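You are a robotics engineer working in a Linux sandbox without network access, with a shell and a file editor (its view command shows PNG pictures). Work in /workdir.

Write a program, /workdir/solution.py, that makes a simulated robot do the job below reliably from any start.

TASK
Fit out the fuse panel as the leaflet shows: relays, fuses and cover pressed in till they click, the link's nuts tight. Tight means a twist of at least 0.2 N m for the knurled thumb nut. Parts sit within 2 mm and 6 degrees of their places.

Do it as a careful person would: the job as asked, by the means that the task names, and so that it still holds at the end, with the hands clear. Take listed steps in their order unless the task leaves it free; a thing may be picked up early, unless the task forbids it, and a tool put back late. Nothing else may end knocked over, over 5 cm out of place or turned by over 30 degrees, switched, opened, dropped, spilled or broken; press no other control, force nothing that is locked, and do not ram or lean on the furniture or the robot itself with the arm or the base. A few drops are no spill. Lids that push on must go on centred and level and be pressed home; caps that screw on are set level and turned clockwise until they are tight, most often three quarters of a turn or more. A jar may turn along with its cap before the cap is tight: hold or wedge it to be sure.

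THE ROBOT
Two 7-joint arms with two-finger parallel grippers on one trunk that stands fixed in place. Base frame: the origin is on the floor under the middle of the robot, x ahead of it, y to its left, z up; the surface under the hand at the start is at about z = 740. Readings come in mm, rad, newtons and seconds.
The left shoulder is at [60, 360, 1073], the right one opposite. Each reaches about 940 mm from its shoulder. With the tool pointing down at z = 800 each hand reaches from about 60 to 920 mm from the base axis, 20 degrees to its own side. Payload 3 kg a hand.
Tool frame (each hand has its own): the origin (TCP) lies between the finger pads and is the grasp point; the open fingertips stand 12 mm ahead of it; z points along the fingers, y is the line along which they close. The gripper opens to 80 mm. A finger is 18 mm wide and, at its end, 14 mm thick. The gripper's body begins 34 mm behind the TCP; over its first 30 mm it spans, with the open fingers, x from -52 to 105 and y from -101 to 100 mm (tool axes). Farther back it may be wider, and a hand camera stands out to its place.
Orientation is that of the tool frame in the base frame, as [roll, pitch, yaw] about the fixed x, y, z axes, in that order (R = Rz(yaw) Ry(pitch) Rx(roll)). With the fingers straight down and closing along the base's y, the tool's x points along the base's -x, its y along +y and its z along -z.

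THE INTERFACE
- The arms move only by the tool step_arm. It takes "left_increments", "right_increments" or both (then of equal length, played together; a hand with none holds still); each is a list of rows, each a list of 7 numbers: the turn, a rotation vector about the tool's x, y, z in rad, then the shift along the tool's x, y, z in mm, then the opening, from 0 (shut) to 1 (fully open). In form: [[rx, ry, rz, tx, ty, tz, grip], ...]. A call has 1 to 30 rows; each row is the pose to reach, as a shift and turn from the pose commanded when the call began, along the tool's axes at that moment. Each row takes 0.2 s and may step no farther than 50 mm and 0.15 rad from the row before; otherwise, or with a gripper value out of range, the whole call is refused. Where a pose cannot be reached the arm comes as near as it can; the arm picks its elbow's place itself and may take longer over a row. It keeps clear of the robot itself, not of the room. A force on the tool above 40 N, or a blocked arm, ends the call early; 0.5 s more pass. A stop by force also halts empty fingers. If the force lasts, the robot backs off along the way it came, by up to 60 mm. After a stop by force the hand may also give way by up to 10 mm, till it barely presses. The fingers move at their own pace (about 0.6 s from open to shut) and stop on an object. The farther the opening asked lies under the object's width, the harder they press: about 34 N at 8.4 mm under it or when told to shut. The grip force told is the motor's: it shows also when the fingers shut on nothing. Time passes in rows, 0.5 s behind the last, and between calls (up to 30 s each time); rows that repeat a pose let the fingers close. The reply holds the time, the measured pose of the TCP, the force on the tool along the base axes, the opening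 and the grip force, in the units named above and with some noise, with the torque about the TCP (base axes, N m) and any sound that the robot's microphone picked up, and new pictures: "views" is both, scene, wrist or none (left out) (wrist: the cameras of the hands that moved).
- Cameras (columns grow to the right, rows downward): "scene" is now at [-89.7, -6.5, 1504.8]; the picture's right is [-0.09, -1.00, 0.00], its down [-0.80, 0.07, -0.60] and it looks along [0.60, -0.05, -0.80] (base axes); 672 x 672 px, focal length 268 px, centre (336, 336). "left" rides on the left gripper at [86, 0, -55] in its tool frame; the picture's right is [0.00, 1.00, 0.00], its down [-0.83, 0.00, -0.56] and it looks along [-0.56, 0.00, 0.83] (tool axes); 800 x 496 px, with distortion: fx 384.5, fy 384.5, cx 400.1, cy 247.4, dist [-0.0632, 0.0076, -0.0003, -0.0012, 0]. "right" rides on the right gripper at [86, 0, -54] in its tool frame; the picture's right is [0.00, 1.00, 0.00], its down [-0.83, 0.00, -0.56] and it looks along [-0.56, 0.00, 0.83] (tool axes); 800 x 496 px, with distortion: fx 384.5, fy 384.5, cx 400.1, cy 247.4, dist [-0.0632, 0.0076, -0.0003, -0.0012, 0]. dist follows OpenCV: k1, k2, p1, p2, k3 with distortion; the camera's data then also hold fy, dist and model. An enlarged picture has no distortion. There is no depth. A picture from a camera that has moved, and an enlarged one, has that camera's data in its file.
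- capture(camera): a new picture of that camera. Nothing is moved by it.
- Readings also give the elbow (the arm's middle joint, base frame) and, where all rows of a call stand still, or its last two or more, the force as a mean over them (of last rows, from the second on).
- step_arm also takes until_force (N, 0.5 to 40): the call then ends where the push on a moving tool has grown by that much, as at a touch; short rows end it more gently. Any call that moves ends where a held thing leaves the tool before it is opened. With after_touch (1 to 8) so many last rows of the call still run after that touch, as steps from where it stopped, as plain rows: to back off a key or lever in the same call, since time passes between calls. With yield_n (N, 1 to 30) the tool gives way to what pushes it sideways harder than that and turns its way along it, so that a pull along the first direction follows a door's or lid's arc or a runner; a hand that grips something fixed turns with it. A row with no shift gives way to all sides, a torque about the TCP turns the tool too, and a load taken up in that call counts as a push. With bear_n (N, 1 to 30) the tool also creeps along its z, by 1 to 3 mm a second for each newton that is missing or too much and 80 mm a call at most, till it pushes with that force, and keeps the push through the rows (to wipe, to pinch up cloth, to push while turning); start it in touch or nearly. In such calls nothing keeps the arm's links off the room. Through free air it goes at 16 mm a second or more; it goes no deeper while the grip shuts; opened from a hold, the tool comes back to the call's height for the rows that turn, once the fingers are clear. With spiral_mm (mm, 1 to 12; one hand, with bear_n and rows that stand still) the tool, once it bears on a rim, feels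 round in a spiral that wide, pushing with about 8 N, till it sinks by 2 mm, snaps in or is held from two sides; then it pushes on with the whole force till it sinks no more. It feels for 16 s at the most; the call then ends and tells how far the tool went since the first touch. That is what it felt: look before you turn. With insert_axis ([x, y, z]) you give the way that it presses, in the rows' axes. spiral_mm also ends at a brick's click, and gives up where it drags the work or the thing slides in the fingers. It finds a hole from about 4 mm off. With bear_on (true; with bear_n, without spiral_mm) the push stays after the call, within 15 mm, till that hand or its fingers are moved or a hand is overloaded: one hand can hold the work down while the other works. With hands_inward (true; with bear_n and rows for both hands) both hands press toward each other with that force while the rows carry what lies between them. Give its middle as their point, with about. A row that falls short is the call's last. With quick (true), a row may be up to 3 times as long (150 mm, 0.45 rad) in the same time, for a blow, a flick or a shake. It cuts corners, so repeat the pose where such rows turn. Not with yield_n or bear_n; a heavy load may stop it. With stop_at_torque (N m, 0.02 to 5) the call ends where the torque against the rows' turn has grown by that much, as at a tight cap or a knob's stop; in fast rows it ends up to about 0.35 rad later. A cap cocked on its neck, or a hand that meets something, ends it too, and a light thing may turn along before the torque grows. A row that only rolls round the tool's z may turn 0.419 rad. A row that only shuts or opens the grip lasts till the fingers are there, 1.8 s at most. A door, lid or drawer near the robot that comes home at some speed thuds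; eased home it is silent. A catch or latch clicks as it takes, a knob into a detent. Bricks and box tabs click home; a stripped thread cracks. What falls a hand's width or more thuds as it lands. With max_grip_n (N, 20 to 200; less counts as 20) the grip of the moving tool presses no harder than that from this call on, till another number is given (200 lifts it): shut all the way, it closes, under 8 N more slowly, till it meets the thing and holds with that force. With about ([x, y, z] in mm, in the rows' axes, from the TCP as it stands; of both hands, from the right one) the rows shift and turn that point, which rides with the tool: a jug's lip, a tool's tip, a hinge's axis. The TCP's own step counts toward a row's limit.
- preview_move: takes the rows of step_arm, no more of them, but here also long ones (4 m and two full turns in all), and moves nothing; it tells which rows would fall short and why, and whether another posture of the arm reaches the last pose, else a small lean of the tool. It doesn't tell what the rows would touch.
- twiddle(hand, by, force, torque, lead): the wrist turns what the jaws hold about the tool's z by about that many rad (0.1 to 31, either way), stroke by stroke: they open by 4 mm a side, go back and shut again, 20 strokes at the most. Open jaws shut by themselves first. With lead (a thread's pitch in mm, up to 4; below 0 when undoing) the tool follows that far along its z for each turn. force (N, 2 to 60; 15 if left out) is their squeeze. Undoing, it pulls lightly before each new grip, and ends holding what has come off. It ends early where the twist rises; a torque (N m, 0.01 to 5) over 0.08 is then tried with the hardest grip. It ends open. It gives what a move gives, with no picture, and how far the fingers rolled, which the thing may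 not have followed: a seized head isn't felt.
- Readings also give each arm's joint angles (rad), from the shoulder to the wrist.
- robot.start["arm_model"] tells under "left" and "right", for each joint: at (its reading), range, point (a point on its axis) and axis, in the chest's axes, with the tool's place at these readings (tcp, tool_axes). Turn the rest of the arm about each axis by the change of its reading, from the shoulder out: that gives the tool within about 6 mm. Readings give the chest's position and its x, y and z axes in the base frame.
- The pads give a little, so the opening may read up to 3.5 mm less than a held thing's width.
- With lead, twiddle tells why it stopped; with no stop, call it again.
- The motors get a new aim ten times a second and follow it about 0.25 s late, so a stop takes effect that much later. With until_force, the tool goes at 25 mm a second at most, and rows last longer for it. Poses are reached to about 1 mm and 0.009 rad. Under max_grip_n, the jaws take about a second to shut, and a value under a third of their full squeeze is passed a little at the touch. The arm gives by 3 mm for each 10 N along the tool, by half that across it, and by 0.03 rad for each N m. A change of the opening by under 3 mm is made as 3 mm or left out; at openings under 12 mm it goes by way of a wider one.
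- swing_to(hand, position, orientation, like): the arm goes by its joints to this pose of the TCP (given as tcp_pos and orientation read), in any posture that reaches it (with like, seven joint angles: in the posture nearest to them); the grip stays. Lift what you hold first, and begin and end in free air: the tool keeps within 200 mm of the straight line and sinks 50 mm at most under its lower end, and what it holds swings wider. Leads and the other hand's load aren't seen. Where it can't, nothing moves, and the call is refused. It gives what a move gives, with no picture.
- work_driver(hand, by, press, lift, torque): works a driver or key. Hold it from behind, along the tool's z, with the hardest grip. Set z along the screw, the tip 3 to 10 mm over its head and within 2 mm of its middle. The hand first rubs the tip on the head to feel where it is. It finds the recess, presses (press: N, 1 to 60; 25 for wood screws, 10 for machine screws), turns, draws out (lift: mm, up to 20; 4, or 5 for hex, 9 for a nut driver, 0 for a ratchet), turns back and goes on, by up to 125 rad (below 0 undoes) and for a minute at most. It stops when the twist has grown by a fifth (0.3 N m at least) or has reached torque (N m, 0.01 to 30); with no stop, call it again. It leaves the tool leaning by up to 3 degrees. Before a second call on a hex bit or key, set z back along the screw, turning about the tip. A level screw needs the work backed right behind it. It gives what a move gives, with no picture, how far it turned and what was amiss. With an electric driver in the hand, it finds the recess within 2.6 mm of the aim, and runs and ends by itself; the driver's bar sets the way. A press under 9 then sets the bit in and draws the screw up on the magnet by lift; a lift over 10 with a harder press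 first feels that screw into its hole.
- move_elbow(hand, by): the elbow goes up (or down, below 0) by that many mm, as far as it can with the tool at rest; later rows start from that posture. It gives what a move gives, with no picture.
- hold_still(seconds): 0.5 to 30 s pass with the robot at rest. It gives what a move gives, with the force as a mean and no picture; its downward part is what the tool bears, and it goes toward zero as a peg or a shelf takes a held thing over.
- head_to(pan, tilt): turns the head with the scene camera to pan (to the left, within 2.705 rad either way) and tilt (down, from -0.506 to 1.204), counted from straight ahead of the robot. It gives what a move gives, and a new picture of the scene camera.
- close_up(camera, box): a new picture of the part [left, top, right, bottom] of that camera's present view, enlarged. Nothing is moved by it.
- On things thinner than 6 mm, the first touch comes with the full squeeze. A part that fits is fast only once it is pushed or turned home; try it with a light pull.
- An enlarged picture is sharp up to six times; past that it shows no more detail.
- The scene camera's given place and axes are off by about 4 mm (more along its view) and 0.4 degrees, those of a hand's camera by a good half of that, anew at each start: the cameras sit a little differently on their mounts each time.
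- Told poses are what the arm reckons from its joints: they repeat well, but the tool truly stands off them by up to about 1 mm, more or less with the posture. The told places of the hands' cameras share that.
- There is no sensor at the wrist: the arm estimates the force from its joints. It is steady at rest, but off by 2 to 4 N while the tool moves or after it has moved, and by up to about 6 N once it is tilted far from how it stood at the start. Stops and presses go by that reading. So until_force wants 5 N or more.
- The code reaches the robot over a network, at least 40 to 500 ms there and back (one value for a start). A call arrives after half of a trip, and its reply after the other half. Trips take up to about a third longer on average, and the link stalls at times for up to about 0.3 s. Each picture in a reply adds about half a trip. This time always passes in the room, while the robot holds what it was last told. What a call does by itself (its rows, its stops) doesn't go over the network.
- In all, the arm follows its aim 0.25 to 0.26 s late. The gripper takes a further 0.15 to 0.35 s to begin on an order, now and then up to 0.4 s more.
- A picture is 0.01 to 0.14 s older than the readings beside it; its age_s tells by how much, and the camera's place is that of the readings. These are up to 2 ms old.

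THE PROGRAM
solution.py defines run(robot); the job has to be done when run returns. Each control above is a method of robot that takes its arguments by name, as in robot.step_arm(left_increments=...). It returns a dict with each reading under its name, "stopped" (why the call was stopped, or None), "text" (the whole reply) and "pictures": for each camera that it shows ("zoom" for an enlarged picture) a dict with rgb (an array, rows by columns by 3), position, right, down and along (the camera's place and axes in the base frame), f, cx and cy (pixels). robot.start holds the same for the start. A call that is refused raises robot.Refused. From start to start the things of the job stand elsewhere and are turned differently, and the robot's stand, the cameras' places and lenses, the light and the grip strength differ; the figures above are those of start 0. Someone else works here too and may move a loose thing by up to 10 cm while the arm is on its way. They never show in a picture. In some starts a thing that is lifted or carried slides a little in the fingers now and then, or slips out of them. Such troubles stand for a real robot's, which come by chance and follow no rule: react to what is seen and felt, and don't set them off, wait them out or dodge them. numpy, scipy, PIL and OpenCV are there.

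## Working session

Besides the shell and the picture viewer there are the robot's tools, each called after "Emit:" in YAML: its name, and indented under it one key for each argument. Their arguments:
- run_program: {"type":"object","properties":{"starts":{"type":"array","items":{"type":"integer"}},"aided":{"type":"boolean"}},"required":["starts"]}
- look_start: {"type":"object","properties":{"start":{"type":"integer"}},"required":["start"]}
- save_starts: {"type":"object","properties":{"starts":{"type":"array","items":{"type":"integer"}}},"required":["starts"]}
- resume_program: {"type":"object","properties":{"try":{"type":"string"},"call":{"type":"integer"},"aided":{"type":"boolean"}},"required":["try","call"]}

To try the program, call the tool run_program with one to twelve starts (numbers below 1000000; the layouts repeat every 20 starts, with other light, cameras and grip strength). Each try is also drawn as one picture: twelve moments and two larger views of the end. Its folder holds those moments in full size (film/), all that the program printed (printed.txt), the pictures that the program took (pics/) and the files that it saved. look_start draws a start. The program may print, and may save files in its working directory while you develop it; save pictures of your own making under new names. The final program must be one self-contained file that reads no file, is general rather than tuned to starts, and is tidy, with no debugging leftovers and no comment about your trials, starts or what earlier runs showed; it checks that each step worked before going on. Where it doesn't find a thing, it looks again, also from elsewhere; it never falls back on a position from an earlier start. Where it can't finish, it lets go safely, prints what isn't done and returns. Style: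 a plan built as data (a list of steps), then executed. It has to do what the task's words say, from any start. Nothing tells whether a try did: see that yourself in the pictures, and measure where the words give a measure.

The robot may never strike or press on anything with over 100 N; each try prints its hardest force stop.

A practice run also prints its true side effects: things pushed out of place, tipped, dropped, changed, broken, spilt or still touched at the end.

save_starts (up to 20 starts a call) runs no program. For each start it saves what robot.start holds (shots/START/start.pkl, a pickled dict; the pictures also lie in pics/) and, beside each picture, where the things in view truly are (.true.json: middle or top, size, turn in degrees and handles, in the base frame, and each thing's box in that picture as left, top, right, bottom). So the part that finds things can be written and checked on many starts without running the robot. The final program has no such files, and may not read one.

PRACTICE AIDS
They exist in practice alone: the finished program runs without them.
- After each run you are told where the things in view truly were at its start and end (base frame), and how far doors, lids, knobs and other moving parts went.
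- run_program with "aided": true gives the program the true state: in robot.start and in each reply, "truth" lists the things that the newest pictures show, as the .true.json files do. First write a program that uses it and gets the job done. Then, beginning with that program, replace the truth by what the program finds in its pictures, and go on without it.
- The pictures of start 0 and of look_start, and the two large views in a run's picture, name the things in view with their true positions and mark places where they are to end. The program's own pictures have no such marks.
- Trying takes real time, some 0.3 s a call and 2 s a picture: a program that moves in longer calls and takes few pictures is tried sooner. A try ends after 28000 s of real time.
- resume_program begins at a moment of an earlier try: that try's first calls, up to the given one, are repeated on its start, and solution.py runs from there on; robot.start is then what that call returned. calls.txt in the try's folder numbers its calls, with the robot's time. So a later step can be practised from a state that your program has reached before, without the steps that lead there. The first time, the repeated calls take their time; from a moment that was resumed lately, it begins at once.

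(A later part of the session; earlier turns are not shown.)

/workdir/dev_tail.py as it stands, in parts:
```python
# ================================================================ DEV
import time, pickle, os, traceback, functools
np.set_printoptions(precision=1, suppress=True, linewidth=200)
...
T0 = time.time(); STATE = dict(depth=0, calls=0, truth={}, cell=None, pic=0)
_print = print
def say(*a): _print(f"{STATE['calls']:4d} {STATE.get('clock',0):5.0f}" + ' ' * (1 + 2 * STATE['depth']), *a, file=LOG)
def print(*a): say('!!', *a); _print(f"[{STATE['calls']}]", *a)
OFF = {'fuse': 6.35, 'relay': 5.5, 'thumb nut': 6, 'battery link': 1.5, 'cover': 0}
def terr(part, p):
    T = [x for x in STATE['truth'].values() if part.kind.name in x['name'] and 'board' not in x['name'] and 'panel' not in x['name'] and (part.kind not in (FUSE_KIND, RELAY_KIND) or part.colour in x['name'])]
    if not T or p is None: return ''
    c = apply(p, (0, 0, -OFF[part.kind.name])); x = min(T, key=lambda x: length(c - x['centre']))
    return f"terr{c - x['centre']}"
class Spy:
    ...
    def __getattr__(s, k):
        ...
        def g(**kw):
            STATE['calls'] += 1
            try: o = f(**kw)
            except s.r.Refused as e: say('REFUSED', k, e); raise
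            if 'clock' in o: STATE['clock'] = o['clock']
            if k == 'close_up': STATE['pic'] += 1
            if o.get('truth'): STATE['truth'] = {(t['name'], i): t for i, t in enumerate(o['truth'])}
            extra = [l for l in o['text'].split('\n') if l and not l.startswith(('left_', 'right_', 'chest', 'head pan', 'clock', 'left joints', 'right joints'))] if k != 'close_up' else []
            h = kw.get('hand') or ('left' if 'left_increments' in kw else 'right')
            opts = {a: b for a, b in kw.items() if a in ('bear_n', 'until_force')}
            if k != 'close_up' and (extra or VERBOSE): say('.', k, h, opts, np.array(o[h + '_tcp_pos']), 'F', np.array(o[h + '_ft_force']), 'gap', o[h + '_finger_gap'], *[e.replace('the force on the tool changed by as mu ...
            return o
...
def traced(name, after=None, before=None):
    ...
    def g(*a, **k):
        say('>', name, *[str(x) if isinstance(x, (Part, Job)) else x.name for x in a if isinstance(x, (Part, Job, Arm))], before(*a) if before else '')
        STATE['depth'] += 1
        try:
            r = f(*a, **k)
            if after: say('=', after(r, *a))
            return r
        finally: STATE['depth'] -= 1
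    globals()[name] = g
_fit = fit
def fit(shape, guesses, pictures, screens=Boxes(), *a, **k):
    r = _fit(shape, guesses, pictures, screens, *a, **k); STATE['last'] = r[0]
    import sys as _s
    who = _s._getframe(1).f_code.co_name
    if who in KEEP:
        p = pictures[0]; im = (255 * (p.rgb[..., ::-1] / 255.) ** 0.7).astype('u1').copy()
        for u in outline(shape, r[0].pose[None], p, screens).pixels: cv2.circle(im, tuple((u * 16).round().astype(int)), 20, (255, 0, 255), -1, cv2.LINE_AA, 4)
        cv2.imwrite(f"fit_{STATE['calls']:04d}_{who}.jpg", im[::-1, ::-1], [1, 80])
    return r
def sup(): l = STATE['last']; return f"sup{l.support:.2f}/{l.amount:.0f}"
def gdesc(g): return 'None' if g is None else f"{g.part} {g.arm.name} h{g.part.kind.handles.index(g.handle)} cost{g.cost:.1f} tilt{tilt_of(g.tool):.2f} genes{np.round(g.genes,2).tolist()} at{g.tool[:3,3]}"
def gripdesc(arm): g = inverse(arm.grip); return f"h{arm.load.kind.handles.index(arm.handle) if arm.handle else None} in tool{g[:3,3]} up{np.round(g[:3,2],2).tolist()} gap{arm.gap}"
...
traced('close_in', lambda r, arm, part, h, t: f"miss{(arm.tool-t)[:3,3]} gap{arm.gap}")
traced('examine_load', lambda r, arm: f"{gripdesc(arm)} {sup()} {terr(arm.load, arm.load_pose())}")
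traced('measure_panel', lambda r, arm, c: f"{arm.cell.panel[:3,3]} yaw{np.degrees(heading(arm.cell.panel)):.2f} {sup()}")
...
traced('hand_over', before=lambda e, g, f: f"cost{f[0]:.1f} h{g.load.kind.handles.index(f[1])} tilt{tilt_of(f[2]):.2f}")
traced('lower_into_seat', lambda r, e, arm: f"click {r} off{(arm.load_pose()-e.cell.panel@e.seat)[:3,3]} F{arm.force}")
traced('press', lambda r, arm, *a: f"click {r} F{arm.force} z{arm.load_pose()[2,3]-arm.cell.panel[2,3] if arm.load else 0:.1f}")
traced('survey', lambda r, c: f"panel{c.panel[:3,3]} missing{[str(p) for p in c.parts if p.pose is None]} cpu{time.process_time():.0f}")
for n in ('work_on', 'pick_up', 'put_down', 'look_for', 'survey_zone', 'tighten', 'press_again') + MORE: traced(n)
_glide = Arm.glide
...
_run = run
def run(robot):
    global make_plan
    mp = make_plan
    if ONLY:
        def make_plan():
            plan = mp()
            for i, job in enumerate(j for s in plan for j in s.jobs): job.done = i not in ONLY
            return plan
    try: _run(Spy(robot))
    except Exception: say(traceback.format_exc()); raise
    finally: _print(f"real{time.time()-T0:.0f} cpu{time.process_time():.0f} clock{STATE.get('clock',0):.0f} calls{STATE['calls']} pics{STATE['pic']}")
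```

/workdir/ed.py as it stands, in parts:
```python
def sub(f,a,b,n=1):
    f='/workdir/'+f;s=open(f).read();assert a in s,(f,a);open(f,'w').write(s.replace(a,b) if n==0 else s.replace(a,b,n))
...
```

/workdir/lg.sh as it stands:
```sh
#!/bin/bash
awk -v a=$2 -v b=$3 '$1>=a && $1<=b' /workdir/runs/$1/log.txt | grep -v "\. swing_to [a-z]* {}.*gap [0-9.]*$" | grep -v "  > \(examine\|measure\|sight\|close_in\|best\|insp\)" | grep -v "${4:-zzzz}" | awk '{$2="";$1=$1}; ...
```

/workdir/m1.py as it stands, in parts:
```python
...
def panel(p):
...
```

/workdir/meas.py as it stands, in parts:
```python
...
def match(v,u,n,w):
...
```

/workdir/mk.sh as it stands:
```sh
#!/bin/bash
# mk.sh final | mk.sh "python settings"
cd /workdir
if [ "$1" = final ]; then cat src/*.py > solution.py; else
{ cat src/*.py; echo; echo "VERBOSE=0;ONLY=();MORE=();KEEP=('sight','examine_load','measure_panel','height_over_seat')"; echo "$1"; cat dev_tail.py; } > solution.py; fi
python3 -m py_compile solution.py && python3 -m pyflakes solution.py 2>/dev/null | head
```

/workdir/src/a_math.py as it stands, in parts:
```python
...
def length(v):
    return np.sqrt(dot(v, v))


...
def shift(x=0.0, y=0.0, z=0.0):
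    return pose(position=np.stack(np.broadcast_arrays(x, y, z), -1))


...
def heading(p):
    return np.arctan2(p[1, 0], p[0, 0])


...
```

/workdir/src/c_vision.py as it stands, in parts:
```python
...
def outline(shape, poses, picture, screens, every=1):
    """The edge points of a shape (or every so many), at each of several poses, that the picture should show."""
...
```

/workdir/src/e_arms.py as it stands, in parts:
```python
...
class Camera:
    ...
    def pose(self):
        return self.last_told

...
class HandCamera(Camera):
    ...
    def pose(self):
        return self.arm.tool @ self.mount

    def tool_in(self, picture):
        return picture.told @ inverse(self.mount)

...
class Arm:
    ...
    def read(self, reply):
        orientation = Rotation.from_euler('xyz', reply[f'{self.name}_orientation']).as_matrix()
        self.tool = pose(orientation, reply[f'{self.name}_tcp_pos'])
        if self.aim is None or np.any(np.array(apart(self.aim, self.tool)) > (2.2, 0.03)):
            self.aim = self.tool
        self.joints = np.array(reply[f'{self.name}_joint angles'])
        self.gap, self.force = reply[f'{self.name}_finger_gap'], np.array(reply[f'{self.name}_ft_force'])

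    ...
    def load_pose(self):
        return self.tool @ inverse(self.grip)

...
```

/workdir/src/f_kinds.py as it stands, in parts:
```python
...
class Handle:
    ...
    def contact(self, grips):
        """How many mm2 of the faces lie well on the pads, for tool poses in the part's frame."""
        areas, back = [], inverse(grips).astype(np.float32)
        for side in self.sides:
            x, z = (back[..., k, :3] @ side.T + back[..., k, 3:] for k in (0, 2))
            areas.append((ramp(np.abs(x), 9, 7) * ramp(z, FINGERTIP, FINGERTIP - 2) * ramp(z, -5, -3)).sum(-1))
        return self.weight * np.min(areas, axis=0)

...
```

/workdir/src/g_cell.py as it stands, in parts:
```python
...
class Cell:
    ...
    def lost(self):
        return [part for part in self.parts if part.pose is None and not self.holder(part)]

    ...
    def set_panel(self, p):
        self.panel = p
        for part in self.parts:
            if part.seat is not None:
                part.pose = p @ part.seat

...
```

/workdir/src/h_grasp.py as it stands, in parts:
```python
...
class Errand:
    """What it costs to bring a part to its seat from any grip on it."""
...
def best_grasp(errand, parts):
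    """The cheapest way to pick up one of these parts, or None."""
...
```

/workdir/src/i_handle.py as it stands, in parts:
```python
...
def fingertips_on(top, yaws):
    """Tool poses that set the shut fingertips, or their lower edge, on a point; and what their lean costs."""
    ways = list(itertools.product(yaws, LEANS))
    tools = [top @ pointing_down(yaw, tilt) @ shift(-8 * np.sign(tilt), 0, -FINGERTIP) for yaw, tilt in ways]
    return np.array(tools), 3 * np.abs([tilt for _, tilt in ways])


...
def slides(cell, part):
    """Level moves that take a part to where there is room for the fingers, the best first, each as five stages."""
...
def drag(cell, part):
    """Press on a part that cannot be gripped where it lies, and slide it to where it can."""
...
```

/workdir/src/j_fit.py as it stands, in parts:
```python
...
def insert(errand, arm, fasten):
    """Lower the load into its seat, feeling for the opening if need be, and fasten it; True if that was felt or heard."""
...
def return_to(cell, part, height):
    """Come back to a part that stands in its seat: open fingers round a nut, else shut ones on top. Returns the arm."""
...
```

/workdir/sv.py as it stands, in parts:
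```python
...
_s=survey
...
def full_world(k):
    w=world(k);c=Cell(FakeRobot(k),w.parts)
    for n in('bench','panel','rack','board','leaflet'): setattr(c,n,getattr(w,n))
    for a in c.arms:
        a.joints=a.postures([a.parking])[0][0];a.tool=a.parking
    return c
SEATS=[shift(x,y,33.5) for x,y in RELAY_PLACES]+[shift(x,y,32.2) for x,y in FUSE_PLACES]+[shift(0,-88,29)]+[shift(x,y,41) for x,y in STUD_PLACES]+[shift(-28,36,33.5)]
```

```bash
cd /workdir && python3 - <<'E'
from ed import *
sub('src/i_handle.py','shift(-8 * np.sign(tilt), 0','shift(8 * np.sign(tilt), 0')
s=open('dev_tail.py').read()
s=s.replace("import time, pickle, os, traceback, functools","import time, pickle, os, traceback, functools, resource, cProfile, sys as _s")
s=s.replace("""            STATE['calls'] += 1
""","""            STATE['calls'] += 1
            if time.time() - T0 > LIMIT or STATE.get('prints', 0) > MAXSET: raise Limit()
""")
s=s.replace("def print(*a): say","class Limit(Exception): pass\ndef print(*a): STATE['prints'] = STATE.get('prints', 0) + 1; say")
s=s.replace("""    import sys as _s
    who = _s._getframe(1).f_code.co_name
    if who in KEEP:
        p = pictures[0]; im = (255 * (p.rgb[..., ::-1] / 255.) ** 0.7).astype('u1').copy()
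        for u in outline(shape, r[0].pose[None], p, screens).pixels: cv2.circle(im, tuple((u * 16).round().astype(int)), 20, (255, 0, 255), -1, cv2.LINE_AA, 4)
        cv2.imwrite(f"fit_{STATE['calls']:04d}_{who}.jpg", im[::-1, ::-1], [1, 80])
    return r
""","""    STATE['args'] = shape, pictures, screens
    return r
_likeliest = likeliest
def likeliest(*a): STATE['last'] = _likeliest(*a); return STATE['last']
GAMMA = (255 * (np.arange(256) / 255.) ** 0.7).astype('u1')
def draw(who):
    shape, pictures, screens = STATE['args']
    for k, p in enumerate(pictures[:2]):
        im = GAMMA[p.rgb[..., ::-1]].copy()
        for u in outline(shape, STATE['last'].pose[None], p, screens).pixels: cv2.circle(im, tuple((u * 16).round().astype(int)), 20, (255, 0, 255), -1, cv2.LINE_AA, 4)
        cv2.imwrite(f"fit_{STATE['calls']:04d}_{who}{k or ''}.jpg", im[::-1, ::-1], [1, 75])
""")
s=s.replace("""            if after: say('=', after(r, *a))
            return r
        finally: STATE['depth'] -= 1
""","""            if after: say('=', after(r, *a))
            return r
        finally:
            STATE['depth'] -= 1
            if name in KEEP and 'args' in STATE: draw(name); del STATE['args']
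""")
i=s.index("traced('lower_into_seat'");j=s.index("traced('survey'")
s=s[:i]+"""traced('insert', lambda r, e, arm, f: f"fast {r}")
traced('press', lambda r, arm, *a: f"click {r} F{arm.force} z{arm.load_pose()[2,3]-arm.cell.panel[2,3] if arm.load else 0:.1f}")
traced('look_for', lambda r, c, part, *a: f"{None if part.pose is None else (part.pose[:3,3], np.round(part.pose[2,:3],2).tolist())} {terr(part, part.pose)}")
traced('drag', lambda r, c, part: f"to {part.last_seen}")
traced('survey_zone', lambda r, c, *a: f"missing{[str(p) for p in c.lost()]}")
"""+s[j:]
s=s.replace("('work_on', 'pick_up', 'put_down', 'look_for', 'survey_zone', 'tighten', 'press_again')","('work_on', 'pick_up', 'put_down', 'tighten', 'return_to')")
s=s.replace("""{gripdesc(arm)} {sup()}""","""{gripdesc(arm)} lag{length((arm.camera.tool_in(STATE['args'][1][0])-arm.tool)[:3,3]):.1f} {sup()}""")
i=s.index("    try: _run(Spy(robot))")
s=s[:i]+"""    prof = cProfile.Profile()
    try: prof.runcall(_run, Spy(robot)) if PROFILE else _run(Spy(robot))
    except Limit: _print('LIMIT')
    except Exception: say(traceback.format_exc()); _print(traceback.format_exc()[-500:])
    finally:
        if PROFILE: prof.dump_stats('prof')
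        _print(f"real{time.time()-T0:.0f} cpu{time.process_time():.0f} {resource.getrusage(0).ru_maxrss//1024}MB clock{STATE.get('clock',0):.0f} calls{STATE['calls']} pics{STATE['pic']}")
"""
open('dev_tail.py','w').write(s)
sub('mk.sh',"VERBOSE=0;","VERBOSE=1;LIMIT=4500;MAXSET=14;PROFILE=0;")
sub('mk.sh',"'height_over_seat')","'height_over_seat','inspect')")
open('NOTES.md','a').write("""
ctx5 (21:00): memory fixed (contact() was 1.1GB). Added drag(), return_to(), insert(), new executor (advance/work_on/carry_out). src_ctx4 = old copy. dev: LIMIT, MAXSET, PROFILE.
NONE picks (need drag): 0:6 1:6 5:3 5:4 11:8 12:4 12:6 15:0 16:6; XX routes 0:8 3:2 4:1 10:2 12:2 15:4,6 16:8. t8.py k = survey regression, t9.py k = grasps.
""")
E
./mk.sh ""; find runs/018_start8 -maxdepth 1 -not -name 'fit_*'; cat > t11.py <<'E'
exec(open('sv.py').read())
for a in sys.argv[1:]:
    k,i=map(int,a.split(':'));c=full_world(k);part=c.parts[i]
    for p,s in zip(c.parts[:i],SEATS): p.seat=s
    c.set_panel(c.panel);t=time.process_time()
    S=slides(c,part);p0=part.pose;out=[]
    for st in S[:3]:
        part.pose=st[-1]@p0;g=best_grasp(Errand(c,part.kind,SEATS[i]),[part])
        out.append(f"{(part.pose-p0)[:2,3].round(0)} {heading(st[-1]):.2f} -> {g and round(g.cost,1)}")
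    print(a,*out,f'{time.process_time()-t:.0f}s');sys.stdout.flush()
E
export OMP_NUM_THREADS=1 OPENBLAS_NUM_THREADS=1; python3 t11.py 0:6 1:6 5:3 5:4 11:8 12:4 12:6 15:0 16:6 16:8
```

```text
runs/018_start8
runs/018_start8/log.txt
runs/018_start8/film
runs/018_start8/calls.txt
runs/018_start8/solution.py
runs/018_start8/printed.txt
runs/018_start8/pics
runs/018_start8/film.png
0:6 [  3. -19.] 0.43 -> 4.7 [  2. -18.] 0.43 -> 4.7 [ 4. 14.] 0.44 -> 4.7 3s
1:6 [-13. -18.] 0.02 -> 3.8 [-11. -14.] 0.54 -> 3.8 [-13. -20.] 0.33 -> 3.8 4s
5:3 [-9. -9.] 0.04 -> 5.8 [-8. -8.] -0.00 -> 6.8 [-8. -9.] 0.10 -> 6.8 3s
5:4 [-12.  -0.] -0.20 -> 3.8 [-13.   0.] -0.21 -> 3.8 [-10.  -1.] -0.21 -> 3.8 4s
11:8 [-5.  8.] -0.28 -> 4.7 [-4.  3.] -0.29 -> 4.7 [-3. -5.] -0.29 -> 4.7 4s
12:4 [-11.   6.] -0.80 -> 3.7 [-13.  19.] -0.17 -> 3.7 [-12.  21.] -0.33 -> 3.7 4s
12:6 [18.  1.] 0.60 -> 3.8 [25.  2.] 0.88 -> 3.8 [23.  4.] 0.61 -> 3.8 3s
15:0 [  9. -37.] 0.73 -> None [ 16. -38.] 0.83 -> 6.7 [ 19. -31.] 0.96 -> 6.0 2s
16:6 [-11.   0.] -0.52 -> 4.7 [-10.   0.] -0.59 -> 4.7 [-12.   5.] -0.55 -> 4.7 5s
16:8 [-9.  0.] 0.03 -> 13.3 [7. 1.] -0.07 -> None [-12.   1.] 0.06 -> 8.3 3s
```

```bash
cd /workdir && ./mk.sh "PROFILE=1;MAXSET=10;LIMIT=3600"
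```

```text
(no output)
```

Emit:
run_program:
  starts: [0,3,12,15]
  aided: true

```text
start 0: the program ran to its end; ended at 1343 s after 587 calls; force stops 1, the hardest at 40 N; side effects: none; picture: runs/019_start0/film.png
truly, at the start (base frame, mm): copper battery link middle [517.0, -287.0, 752.0], turned -106.0 degrees; black plug-in relay middle [742.0, 30.0, 752.0], turned 131.0 degrees; blue plug-in relay middle [505.0, 130.0, 758.0], turned -51.0 degrees; grey plug-in relay middle [716.0, 177.0, 758.0], turned -164.0 degrees; green blade fuse middle [642.0, 65.0, 750.0], turned -95.0 degrees; yellow blade fuse middle [497.0, 194.0, 750.0], turned 180.0 degrees; red blade fuse middle [620.0, 203.0, 764.0], turned -90.0 degrees; yellow blade fuse middle [655.0, 130.0, 750.0], turned 63.0 degrees; orange blade fuse middle [550.0, 153.0, 764.0], turned -90.0 degrees; green blade fuse middle [643.0, 236.0, 750.0], turned 101.0 degrees; knurled thumb nut middle [494.0, -423.0, 757.0], turned -173.0 degrees; knurled thumb nut middle [591.0, -319.0, 757.0], turned 115.0 degrees; clear fuse cover middle [689.0, -405.0, 761.0], turned -53.0 degrees; fuse rack board middle [610.0, 153.0, 750.0], turned -90.0 degrees; fuse panel plate middle [630.0, -90.0, 755.0], turned -90.0 degrees; link parts board middle [600.0, -376.0, 743.0], turned -89.0 degrees
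truly, at the end (base frame, mm): copper battery link middle [623.0, -176.0, 767.0], turned 88.0 degrees; black plug-in relay middle [677.0, -7.0, 768.0], turned 88.0 degrees; blue plug-in relay middle [675.0, -55.0, 768.0], turned 88.0 degrees; grey plug-in relay middle [674.0, -103.0, 768.0], turned 88.0 degrees; green blade fuse middle [601.0, 8.0, 766.0], turned -92.0 degrees; yellow blade fuse middle [601.0, -16.0, 767.0], turned -92.0 degrees; red blade fuse middle [599.0, -40.0, 766.0], turned -92.0 degrees; yellow blade fuse middle [599.0, -64.0, 766.0], turned 88.0 degrees; orange blade fuse middle [598.0, -88.0, 766.0], turned -92.0 degrees; green blade fuse middle [597.0, -112.0, 766.0], turned 88.0 degrees; knurled thumb nut middle [593.0, -176.0, 775.0], turned 114.0 degrees; knurled thumb nut middle [653.0, -178.0, 775.0], turned -48.0 degrees; clear fuse cover middle [599.0, -52.0, 774.0], turned -92.0 degrees; link parts board middle [600.0, -375.0, 743.0], turned -89.0 degrees
[587] The panel is fitted out.
real2081 cpu129 336MB clock1343 calls587 pics201

start 3: the program ran to its end; ended at 1289 s after 602 calls; force stops 2, the hardest at 40 N; side effects: none; picture: runs/019_start3/film.png
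truly, at the start (base frame, mm): copper battery link middle [546.0, -334.0, 752.0], turned -147.0 degrees; black plug-in relay middle [789.0, 162.0, 752.0], turned 91.0 degrees; blue plug-in relay middle [543.0, 74.0, 758.0], turned 17.0 degrees; grey plug-in relay middle [751.0, 110.0, 752.0], turned -13.0 degrees; green blade fuse middle [547.0, 253.0, 747.0], turned 90.0 degrees; yellow blade fuse middle [473.0, 233.0, 744.0], turned 30.0 degrees; red blade fuse middle [620.0, 203.0, 764.0], turned -90.0 degrees; yellow blade fuse middle [503.0, 138.0, 750.0], turned -174.0 degrees; orange blade fuse middle [550.0, 153.0, 764.0], turned -90.0 degrees; green blade fuse middle [624.0, 262.0, 744.0], turned 106.0 degrees; knurled thumb nut middle [638.0, -245.0, 751.0], turned -23.0 degrees; knurled thumb nut middle [524.0, -438.0, 751.0], turned -91.0 degrees; clear fuse cover middle [797.0, -399.0, 759.0], turned 132.0 degrees; fuse rack board middle [610.0, 153.0, 750.0], turned -90.0 degrees; link parts board middle [647.0, -347.0, 743.0], turned -89.0 degrees; blue workshop t-shirt middle [778.0, 407.0, 784.0], its own corners (two of the hem, then the upper outer ends) [[872.0, 416.0, 744.0], [768.0, 388.0, 742.0], [859.0, 536.0, 752.0], [847.0, 348.0, 741.0]], the middle of its top edge [668.0, 440.0, 744.0], 12% lying open
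truly, at the end (base frame, mm): copper battery link middle [627.0, -178.0, 767.0], turned 89.0 degrees; black plug-in relay middle [677.0, -7.0, 768.0], turned 89.0 degrees; blue plug-in relay middle [677.0, -55.0, 768.0], turned 89.0 degrees; grey plug-in relay middle [676.0, -103.0, 768.0], turned -91.0 degrees; green blade fuse middle [600.0, -114.0, 766.0], turned 89.0 degrees; yellow blade fuse middle [600.0, -66.0, 766.0], turned 89.0 degrees; red blade fuse middle [601.0, -42.0, 767.0], turned -91.0 degrees; yellow blade fuse middle [601.0, -18.0, 766.0], turned 89.0 degrees; orange blade fuse middle [600.0, -90.0, 766.0], turned -91.0 degrees; green blade fuse middle [602.0, 6.0, 766.0], turned 89.0 degrees; knurled thumb nut middle [656.0, -179.0, 775.0], turned 133.0 degrees; knurled thumb nut middle [596.0, -178.0, 775.0], turned -56.0 degrees; clear fuse cover middle [601.0, -54.0, 774.0], turned -91.0 degrees; link parts board middle [647.0, -347.0, 743.0], turned -89.0 degrees
[602] The panel is fitted out.
real2048 cpu149 334MB clock1289 calls602 pics201

start 12: the program ran to its end; ended at 1537 s after 663 calls; force stops 1, the hardest at 40 N; side effects: none; picture: runs/019_start12/film.png
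truly, at the start (base frame, mm): copper battery link middle [641.0, -307.0, 752.0], turned -19.0 degrees; black plug-in relay middle [853.0, 44.0, 752.0], turned -58.0 degrees; blue plug-in relay middle [750.0, 251.0, 753.0], turned -54.0 degrees; grey plug-in relay middle [858.0, 114.0, 752.0], turned -35.0 degrees; green blade fuse middle [680.0, 123.0, 750.0], turned 0.0 degrees; yellow blade fuse middle [647.0, 231.0, 750.0], turned 57.0 degrees; red blade fuse middle [710.0, 198.0, 764.0], turned -98.0 degrees; yellow blade fuse middle [600.0, 128.0, 750.0], turned -146.0 degrees; orange blade fuse middle [604.0, 239.0, 750.0], turned 129.0 degrees; green blade fuse middle [621.0, 21.0, 744.0], turned 91.0 degrees; knurled thumb nut middle [550.0, -390.0, 751.0], turned 179.0 degrees; knurled thumb nut middle [696.0, -299.0, 757.0], turned -52.0 degrees; clear fuse cover middle [794.0, -408.0, 761.0], turned 81.0 degrees; fuse rack board middle [693.0, 149.0, 750.0], turned -98.0 degrees; link parts board middle [707.0, -373.0, 743.0], turned -98.0 degrees
truly, at the end (base frame, mm): copper battery link middle [724.0, -181.0, 767.0], turned -92.0 degrees; black plug-in relay middle [777.0, -10.0, 768.0], turned -92.0 degrees; blue plug-in relay middle [776.0, -58.0, 768.0], turned 88.0 degrees; grey plug-in relay middle [774.0, -106.0, 768.0], turned 88.0 degrees; green blade fuse middle [698.0, -115.0, 767.0], turned 88.0 degrees; yellow blade fuse middle [701.0, -20.0, 766.0], turned 88.0 degrees; red blade fuse middle [700.0, -44.0, 766.0], turned -92.0 degrees; yellow blade fuse middle [700.0, -67.0, 766.0], turned -92.0 degrees; orange blade fuse middle [699.0, -91.0, 766.0], turned 88.0 degrees; green blade fuse middle [702.0, 4.0, 766.0], turned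 -92.0 degrees; knurled thumb nut middle [694.0, -179.0, 775.0], turned 13.0 degrees; knurled thumb nut middle [754.0, -181.0, 775.0], turned 166.0 degrees; clear fuse cover middle [700.0, -56.0, 774.0], turned -92.0 degrees
[58] black relay at (48, 84) on the panel: the black relay has slid in the fingers
[366] orange fuse at (-28, 0) on the panel: the orange fuse has slid in the fingers
[663] The panel is fitted out.
real2418 cpu152 333MB clock1537 calls663 pics221

start 15: the program ran to its end; ended at 534 s after 286 calls; force stops 0; side effects: none; picture: runs/019_start15/film.png
truly, at the start (base frame, mm): copper battery link middle [675.0, -419.0, 752.0], turned 57.0 degrees; black plug-in relay middle [885.0, 87.0, 752.0], turned 3.0 degrees; blue plug-in relay middle [874.0, 244.0, 756.0], turned 112.0 degrees; grey plug-in relay middle [899.0, 128.0, 752.0], turned 12.0 degrees; green blade fuse middle [731.0, 235.0, 750.0], turned 72.0 degrees; yellow blade fuse middle [681.0, 223.0, 750.0], turned 63.0 degrees; red blade fuse middle [769.0, 198.0, 764.0], turned -90.0 degrees; yellow blade fuse middle [659.0, 120.0, 750.0], turned 148.0 degrees; orange blade fuse middle [664.0, 160.0, 750.0], turned 118.0 degrees; green blade fuse middle [684.0, 66.0, 750.0], turned -86.0 degrees; knurled thumb nut middle [796.0, -486.0, 751.0], turned -101.0 degrees; knurled thumb nut middle [715.0, -283.0, 757.0], turned -87.0 degrees; clear fuse cover middle [832.0, -337.0, 761.0], turned -76.0 degrees; link parts board middle [762.0, -346.0, 743.0], turned -98.0 degrees; fuse panel plate middle [780.0, -90.0, 755.0], turned -90.0 degrees
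truly, at the end (base frame, mm): black plug-in relay middle [828.0, -6.0, 768.0], turned -90.0 degrees; blue plug-in relay middle [828.0, -54.0, 768.0], turned 90.0 degrees; grey plug-in relay middle [828.0, -102.0, 768.0], turned -90.0 degrees; green blade fuse middle [731.0, 235.0, 750.0], turned 72.0 degrees; yellow blade fuse middle [681.0, 223.0, 750.0], turned 63.0 degrees; red blade fuse middle [769.0, 198.0, 764.0], turned -90.0 degrees; yellow blade fuse middle [659.0, 120.0, 750.0], turned 149.0 degrees; orange blade fuse middle [664.0, 160.0, 750.0], turned 122.0 degrees; green blade fuse middle [684.0, 61.0, 750.0], turned -90.0 degrees; fuse panel plate middle [780.0, -90.0, 755.0], turned -90.0 degrees; fuse rack board middle [759.0, 148.0, 750.0], turned -90.0 degrees; fuse panel leaflet middle [1033.0, -102.0, 873.0], turned -89.0 degrees; link parts board middle [762.0, -346.0, 743.0], turned -98.0 degrees; blue workshop t-shirt middle [928.0, 408.0, 784.0], its own corners (two of the hem, then the upper outer ends) [[1022.0, 416.0, 744.0], [918.0, 389.0, 742.0], [1008.0, 537.0, 752.0], [997.0, 348.0, 741.0]], the middle of its top edge [817.0, 440.0, 744.0], 12% lying open
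[117] black relay at (48, 84) on the panel: there is no way to slide the black relay
[121] black relay at (48, 84) on the panel: there is no way to slide the black relay
[125] black relay at (48, 84) on the panel: there is no way to slide the black relay
[129] black relay at (48, 84) on the panel: there is no way to slide the black relay
[133] black relay at (48, 84) on the panel: there is no way to slide the black relay
[154] grey relay at (48, -12) on the panel: there is no way to slide the grey relay
[158] grey relay at (48, -12) on the panel: there is no way to slide the grey relay
[162] grey relay at (48, -12) on the panel: there is no way to slide the grey relay
[166] grey relay at (48, -12) on the panel: there is no way to slide the grey relay
[286] black relay at (48, 84) on the panel: neither hand gets there
[286] black relay at (48, 84) on the panel: neither hand gets there
[286] black relay at (48, 84) on the panel: neither hand gets there
[286] black relay at (48, 84) on the panel: the part does not go home
LIMIT
real817 cpu116 337MB clock534 calls288 pics107
```

```bash
cd /workdir && cat > ev.py <<'E'
import sys,re,glob,numpy as np
# compact event list per run
for pre in sys.argv[1:]:
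  for d in sorted(glob.glob(f'runs/{pre}*'),key=lambda x:int(x.split('start')[1])):
    out=[];L=open(d+'/log.txt').read().split('\n');last=''
    for l in L:
        t=l.split()
        if len(t)<3 or not t[0].isdigit(): continue
        if t[2]=='>':
            last=t[3]
            if t[3]=='work_on': cur=f"|{t[4][:3]}{t[5][0].upper()}@{t[0]}"; out.append(cur) if not out or out[-1][0]!='|' else out.__setitem__(-1,cur)
            elif t[3] in('hand_over','put_down','drag','look_for','return_to'): out.append({'hand_over':'H','put_down':'PUT','drag':'DRAG','look_for':'LOOK','return_to':'RET'}[t[3]])
            elif t[3]=='pick_up': out.append('p')
        elif t[2]=='=' and last=='height_over_seat' and re.match(r'(-?[\d.]+(e-\d+)?|None)$',t[3]) and t[4].startswith('sup'): out.append('h'+(t[3] if t[3]=='None' else f'{float(t[3]):.1f}')+'/'+t[4][4:7]);last=''
        elif t[2]=='=' and t[3].startswith('[') and 'yaw' in l: last='height_over_seat' if hs else last
        elif t[2]=='!!': out.append(f'!{t[0]}')
        elif t[2]=='.' and 'stopped' in l and 'TOUCH' not in l and 'torque asked' not in l: out.append(f"STOP{t[0]}" if 'left the tool' not in l else f"SLIP{t[0]}")
        elif t[2]=='REFUSED': out.append('ref')
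        if t[2]=='>' and t[3]!='measure_panel': hs=t[3]=='height_over_seat'
    print(d[5:],' '.join(out))
E
python3 ev.py 019; for s in 0 3 12; do grep -B2 "stopped" runs/019_start$s/log.txt | grep -v "TOUCH\|torque asked" | grep -B2 stopped | awk '{$2="";$1=$1};1' | cut -c1-190; done
```

```text
019_start0 |blaR@43 p H STOP80 h0.0/.72 |bluR@87 p H h1.3/.84 |greR@129 p H h2.2/.81 RET h0.6/.85 |greF@185 p H h0.3/.85 |yelF@228 p H h0.1/.85 |redF@269 p h0.1/.86 |oraF@298 p h0.0/.85 |yelF@327 DRAG LOOK p H h-0.1/.68 |greF@384 p PUT p H h0.2/.64 |redB@447 p h0.4/.79 |blaT@474 p h5.4/.59 RET h-0.8/.70 |blaT@513 p h-0.8/.70 |cleC@543 p h2.8/.72 RET h-1.1/.71 |cleC@586 !587
019_start3 |blaR@43 p H h-0.5/.77 |bluR@84 p H h0.3/.83 |greR@134 p PUT p H h0.7/.72 |greF@197 p H STOP234 h-0.3/.77 |yelF@240 p H h0.1/.67 |redF@283 p STOP309 h0.5/.86 |yelF@316 p H ref h-0.1/.80 |oraF@359 p h0.2/.86 |greF@389 p H h-0.1/.82 |redB@430 p h0.8/.77 |blaT@457 p PUT p h-0.7/.64 |blaT@504 p PUT LOOK p H ref h-0.9/.62 |cleC@572 p h-1.9/.68 |cleC@601 !602
019_start12 |blaR@43 p H !58 H h0.4/.74 |bluR@91 p H h2.0/.88 RET h0.3/.87 |greR@148 p PUT ref LOOK p H h0.9/.76 |greF@220 p H h-0.1/.85 |redF@260 p h-0.0/.86 |yelF@289 DRAG LOOK p H h-0.1/.55 |oraF@349 p H !366 PUT p H h0.1/.62 |greF@414 p H STOP452 h0.2/.83 |yelF@458 DRAG LOOK p H h0.0/.52 |redB@517 p h-0.1/.76 |blaT@544 p h-0.4/.70 |blaT@572 p H PUT ref p h-0.5/.69 |cleC@635 p h0.8/.67 |cleC@662 !663
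019_start15 |bluR@43 p H ref ref h1.1/.88 |blaR@95 DRAG LOOK DRAG !117 DRAG !121 DRAG !125 DRAG !129 DRAG !133 |greR@133 DRAG LOOK DRAG !154 DRAG !158 DRAG !162 DRAG !166 p PUT p H h0.3/.79 |blaR@226 p PUT p H h6.6/.68 RET !286 RET !286 RET !286 !286 LOOK
78  . step_arm right {'bear_n': 23} [679.1 -6.2 790.9] F [ 0.2 -2.9 20.5] gap 23.0
79  . step_arm right {'bear_n': 30} [678. -6.4 790.3] F [-2.9 -1.8 30.4] gap 23.0
80  . step_arm right {'bear_n': 30.0} [677.7 -6.3 787.6] F [ 1.9 -0.6 3.2] gap 23.0 heard: snap stops so far: 1, the hardest at 40 N stopped in row 2 (right hand): the force on the tool pass
232  > press right
233  . step_arm right {'bear_n': 23} [602.3 5.3 786.8] F [-2.2 -0.3 22.6] gap 28.3
234  . step_arm right {'bear_n': 30} [601.4 5.1 783.6] F [-1.9 -0.8 1.8] gap 28.3 heard: snap stops so far: 1, the hardest at 40 N stopped in row 3 (right hand): the force on the tool passed
-- 
307  . step_arm left {'bear_n': 23} [602.9 -37.4 783.1] F [-0.4 -0.9 20.5] gap 28.3 stops so far: 1, the hardest at 40 N
308  . step_arm left {'bear_n': 30} [602.4 -37.5 782.5] F [-1.2 0.5 30.2] gap 28.3 stops so far: 1, the hardest at 40 N
309  . step_arm left {'bear_n': 30.0} [601.3 -38. 779.3] F [ 0. -0.6 2. ] gap 28.3 heard: snap stops so far: 2, the hardest at 40 N stopped in row 2 (left hand): the force on the tool passed
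450  > press right
451  . step_arm right {'bear_n': 23} [ 702.4 -116.1 785.7] F [-2. -1.1 23.6] gap 28.3
452  . step_arm right {'bear_n': 30} [ 701.2 -116.2 782.1] F [ 0.1 0.6 -0.7] gap 28.3 heard: snap stops so far: 1, the hardest at 40 N stopped in row 5 (right hand): the force on the tool pa
```

```bash
cd /workdir && ./lg.sh 019_start15 43 290 "aimerr\|= \[\|> pick\|> insert\|no way to slide\|> drag" | grep -v "^[0-9]* \. \(left\|right\) \({uf\|\[\)" | cut -c1-170 | uniq | tail -62
```

```text
224  . right [814.6 -102.3 829. ] F [-0.1 -0.2 -1.9] gap 35.3
224  > height_over_seat right grey relay
226  = 0.3266243123757704 sup0.79/49
226  > work_on black relay at (48, 84) on the panel
226  = black relay left h2 cost9.4 tilt0.62 genes[-0.94, 4.55, -9.54, -0.0, 0.0, -0.0, 0.0, 0.15, 8.0] at[882.4 81.4 760.9]
232  . left [815.1 36.3 895.9] F [-0.2 1.7 0.3] gap 53.2
234  = sup0.78/82 d[1. 0.4 0.2] a0.004 terr[0.4 0.4 -1. ]
235  . left {uf: 7.0} [868. 82.4 783.7] F [-2.4 -0.1 0.6] gap 53.2
236  . left {uf: 7.0} [883.8 82.5 762.1] F [-2.1 -1.9 -0.4] gap 53.2
237  . left [883.8 82.3 762. ] F [-2.5 -2. -0.1] gap 37.4
237  = miss[0.4 -0. 0.6] gap37.4
238  . left [883.5 82.7 815.4] F [-0.2 -0.1 -0.5] gap 37.4
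239  = h2 in tool[-5.2 5.3 9.5] up[0.0, 1.0, 0.01] gap37.4 lag1.0 sup0.76/93 terr[0.8 -0.2 -1.3]
239  > put_down left
242  . left {uf: 6} [595.1 -11.6 762. ] F [0.1 2.1 3.8] gap 37.4 stopped in row 2 (left hand): TOUCH
243  . left [595.2 -11.5 762.1] F [-0.1 2.4 3.7] gap 37.4
244  . left [595.4 -10.5 762.1] F [-0.3 1.7 2.7] gap 45.5
245  . left [594.7 -37.1 798.7] F [-0.5 0.9 -1. ] gap 45.5
245  = black relay left h0 cost3.5 tilt0.01 genes[-1.57, 11.94, -7.63, -0.0, 0.0, 0.0, 0.0, 0.0, 5.84] at[588.7 -10.3 758.4]
250  . left [634.3 -10.2 851. ] F [-0.6 0.1 0.1] gap 39.5
252  = sup0.78/86 d[-0. -0.8 -0. ] a0.003 terr[-1.2 -0.4 -1.1]
253  . left {uf: 7.0} [588.6 -10.5 786.7] F [0.4 1.9 0.9] gap 39.5
254  . left {uf: 7.0} [588.4 -10.6 759.5] F [-0.7 -0.1 4.5] gap 39.5
255  . left [588.4 -10.6 759.5] F [-0.9 0. 4.3] gap 27.3
255  = miss[-0. -0.1 0.1] gap27.3
256  . left [588.2 -10.4 814.9] F [-0.9 1.3 -1. ] gap 27.3
257  = h0 in tool[-12. -0.1 8.2] up[-1.0, -0.0, 0.02] gap27.3 lag0.3 sup0.73/75 terr[-1.3 -0.5 -0.2]
257  > hand_over left cost2.0 h0 tilt0.50
258  . right [350.2 -370.1 1050. ] F [-0.8 1.1 -1. ] gap 38.1
260  = h0 in tool[-12.1 -0. 8.2] up[-1.0, 0.01, 0.01] gap27.3 lag0.6 sup0.68/74 terr[0.3 -0.7 -0.6]
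262  = sup0.75/48 d[0.3 1.1 0.2] a0.007 terr[0.6 0.4 -0.6]
263  . right {uf: 7.0} [691.1 -114.7 875.5] F [-2.8 0.3 0.4] gap 38.1
264  . right {uf: 7.0} [678.7 -92.9 867.1] F [-3.5 1.2 0.4] gap 38.1
265  . right [678.1 -92.7 867.3] F [-3.5 1.6 0.7] gap 27.3
265  = miss[-0.4 -0.2 0. ] gap27.3
266  . left [663.9 -70.2 853. ] F [-0.7 0.3 0.1] gap 35.3
267  . left [653.5 -38.3 882. ] F [1.7 -0.2 -0.3] gap 35.3
269  = h0 in tool[-5.7 0. 16. ] up[0.49, -0.0, -0.87] gap27.3 lag0.7 sup0.81/52 terr[-0.3 0.5 -0.3]
272  = h0 in tool[-5.5 0.1 15.8] up[0.49, -0.0, -0.87] gap27.3 lag0.8 sup0.50/51 terr[1.5 -0.4 0.1]
274  . right {uf: 7.0} [826.2 -6.3 810.2] F [-1.3 0.2 0.7] gap 27.3
275  = h0 in tool[-5.3 0.1 15.7] up[0.49, 0.0, -0.87] gap27.3 lag1.1 sup0.59/52 terr[1.4 0.7 0.4]
277  . right {uf: 7.0} [826.4 -6.5 806.4] F [-1.2 -0.2 1.4] gap 27.3
278  . right {uf: 7.0} [826.8 -5.4 797.9] F [0.7 -0.6 1.1] gap 27.3 stopped in row 6 (right hand): TOUCH
279  . right {bear: 16} [827. -5.7 793.3] F [-1.8 -2.8 15.5] gap 27.3
279  > press right
280  . right {bear: 23} [826.2 -5.5 792.8] F [-1.7 -0.7 21.6] gap 27.3
281  . right {bear: 30} [825.2 -5.8 789.5] F [3.5 2.3 28.4] gap 27.3 heard: snap
282  . right {bear: 1} [825.5 -5.8 789.5] F [0.1 3.1 1.3] gap 27.3
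282  = click True F[0.1 3.1 1.3] z34.2
282  = fast True
283  . right [826.4 -7.3 790.5] F [-0.2 -0.3 0.7] gap 35.3
284  . right [803.2 -7. 828.7] F [-1.3 -0.7 0.3] gap 35.3
284  > height_over_seat right black relay
286  = 6.635328645708 sup0.68/48
286  > return_to black relay
286  !! black relay at (48, 84) on the panel: neither hand gets there
286  > return_to black relay
286  !! black relay at (48, 84) on the panel: neither hand gets there
286  > return_to black relay
286  !! black relay at (48, 84) on the panel: neither hand gets there
286  !! black relay at (48, 84) on the panel: the part does not go home
286  > look_for black relay
```

```bash
cd /workdir && ./lg.sh 019_start15 90 182 "aimerr\|> pick\|> insert\|no way to slide" | cut -c1-170 | uniq | head -64; ./lg.sh 019_start0 327 352 "aimerr" | cut -c1-150 | head -18
```

```text
90  . right {bear: 30} [827.7 -53.6 790.6] F [-0.2 1.4 30. ] gap 26.9 heard: snap
91  . right {bear: 1} [827.9 -53.7 790.7] F [1.6 1.5 1.1] gap 26.9
91  = click True F[1.6 1.5 1.1] z33.6
91  = fast True
92  . right [827.9 -53.6 791.6] F [-0.6 0. -0.2] gap 35.0
93  . right [815.1 -53.4 835.1] F [0. 0.8 -1.7] gap 35.0
93  > height_over_seat right blue relay
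94  = [781.3 -90.3 738.6] yaw-0.01 sup0.78/345
95  = 1.1319163204656206 sup0.88/47
95  > work_on grey relay at (48, -12) on the panel
95  = None
95  > work_on black relay at (48, 84) on the panel
95  = None
95  > drag black relay
100  = [884.4 81.9 750.6] sup0.77/196 terr[-0.9 0.4 -1.4]
101  . left [816.4 41.8 896.1] F [-0.8 2.3 -1.2] gap 0.0
103  . left {uf: 5} [886. 82.4 779. ] F [-0.4 2.3 6.4] gap 0.0
104  . left {bear: 6} [886. 82.4 779. ] F [-0.4 2.4 6.5] gap 0.0
105  . left {bear: 6} [886.1 77.4 778.9] F [0.6 1.8 3.4] gap 0.0 left hand out of reach, approached as far as the arm can: row 2 (row 2: the arm is stretched; short by 1.
106  . left {bear: 1} [885.9 77.2 779. ] F [0.7 1.8 2.3] gap 0.0
107  . left [885.2 77.5 822.9] F [-1. -1. 0.6] gap 0.0
107  = to [896.2 35.7 750.6]
107  > look_for black relay
113  = (array([884.5, 76.7, 750.7]), [-1.0, -0.0, -0.0]) terr[-0.9 0.2 -1.2]
113  = None
113  > drag black relay
117  = [884.6 76.5 750.6] sup0.77/196 terr[-0.8 -0. -1.4]
117  = None
117  > drag black relay
121  = [884.5 76.3 750.8] sup0.78/196 terr[-0.9 -0.2 -1.2]
121  = None
121  > drag black relay
125  = [884.6 76.5 750.4] sup0.81/193 terr[-0.8 0. -1.6]
125  = None
125  > drag black relay
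129  = [884.5 76.5 750.7] sup0.78/196 terr[-0.9 0. -1.3]
129  = None
129  > drag black relay
133  = [884.5 76.3 750.8] sup0.80/194 terr[-0.8 -0.2 -1.3]
133  > work_on blue relay at (48, 36) on the panel
133  > work_on grey relay at (48, -12) on the panel
133  = None
133  > drag grey relay
137  = [899.1 123.1 750.8] sup0.67/198 terr[-1.1 0.4 -1.2]
138  . left [830.2 82.9 896.9] F [-0.4 2.8 0.2] gap 0.0
140  . left {uf: 5} [900.2 122.9 778.9] F [-0.2 -0.3 3.3] gap 0.0 stopped in row 2 (left hand): TOUCH
141  . left {bear: 6} [900.2 122.6 778.7] F [-1.2 0.6 6.2] gap 0.0
142  . left {bear: 6} [902.9 123.2 778.8] F [-2.8 -1.1 4.6] gap 0.0 left hand out of reach, approached as far as the arm can: row 2 (row 2: the arm is stretched; short by
143  . left {bear: 1} [902.6 124. 781. ] F [-1.4 -0.1 1.1] gap 0.0
144  . left [902.7 123.7 825.6] F [-0.3 -0.7 0.2] gap 0.0
144  = to [912.9 127.7 750.8]
144  > look_for grey relay
150  = (array([902.7, 124.3, 750.8]), [1.0, -0.0, 0.0]) terr[-0.4 -0.4 -1.2]
150  = None
150  > drag grey relay
154  = [902.6 124.3 750.5] sup0.66/199 terr[-0.5 -0.4 -1.5]
154  = None
154  > drag grey relay
158  = [902.7 124.6 750.9] sup0.63/192 terr[-0.4 0. -1.1]
158  = None
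158  > drag grey relay
162  = [902.6 124.4 750.8] sup0.65/198 terr[-0.6 -0.2 -1.2]
162  = None
162  > drag grey relay
327  = 0.005001843903414738 sup0.85/36
327  > work_on green fuse at (-28, -24) on the panel
327  = green fuse left h0 cost7.7 tilt0.00 genes[1.58, 1.2, -11.53, 0.0, 0.0, 0.0, -0.0, 0.0, 5.03] at[638.3 230.4 760.4]
327  > work_on yellow fuse at (-28, 24) on the panel
327  = None
327  > drag yellow fuse
328  . swing_to left [652.8 119.2 859.9] F [0.4 2.1 1.4] gap 36.2 stops so far: 1, the hardest at 40 N
330  . swing_to left [619.6 124.7 849.9] F [0.3 1.9 1.3] gap 36.2 stops so far: 1, the hardest at 40 N
331  = [653.4 124.9 749.3] sup0.76/148 terr[1.1 0.6 -0.7]
332  . left [619.6 124.9 849.8] F [0.3 2.2 2.1] gap 0.0 stops so far: 1, the hardest at 40 N
333  . swing_to left [653.3 125. 800.9] F [0.3 2.3 -1. ] gap 0.0 stops so far: 1, the hardest at 40 N
334  . left {uf: 5} [653.9 124.4 767.1] F [1.3 1.3 -2. ] gap 0.0 stops so far: 1, the hardest at 40 N stopped in row 2 (left hand): TOUCH
335  . left {bear: 6} [654.3 124. 767.1] F [-0.3 1.1 6.4] gap 0.0 stops so far: 1, the hardest at 40 N
336  . left {bear: 6} [655.3 143.5 767.4] F [-0.9 0.1 4.8] gap 0.0 stops so far: 1, the hardest at 40 N
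337  . left {bear: 1} [655. 144.5 767.1] F [-0.4 2.5 1.5] gap 0.0 stops so far: 1, the hardest at 40 N
338  . left [654.7 144.6 811.9] F [0.8 2.4 0.1] gap 0.0 stops so far: 1, the hardest at 40 N
338  = to [655. 143.9 749.3]
338  > look_for yellow fuse
```

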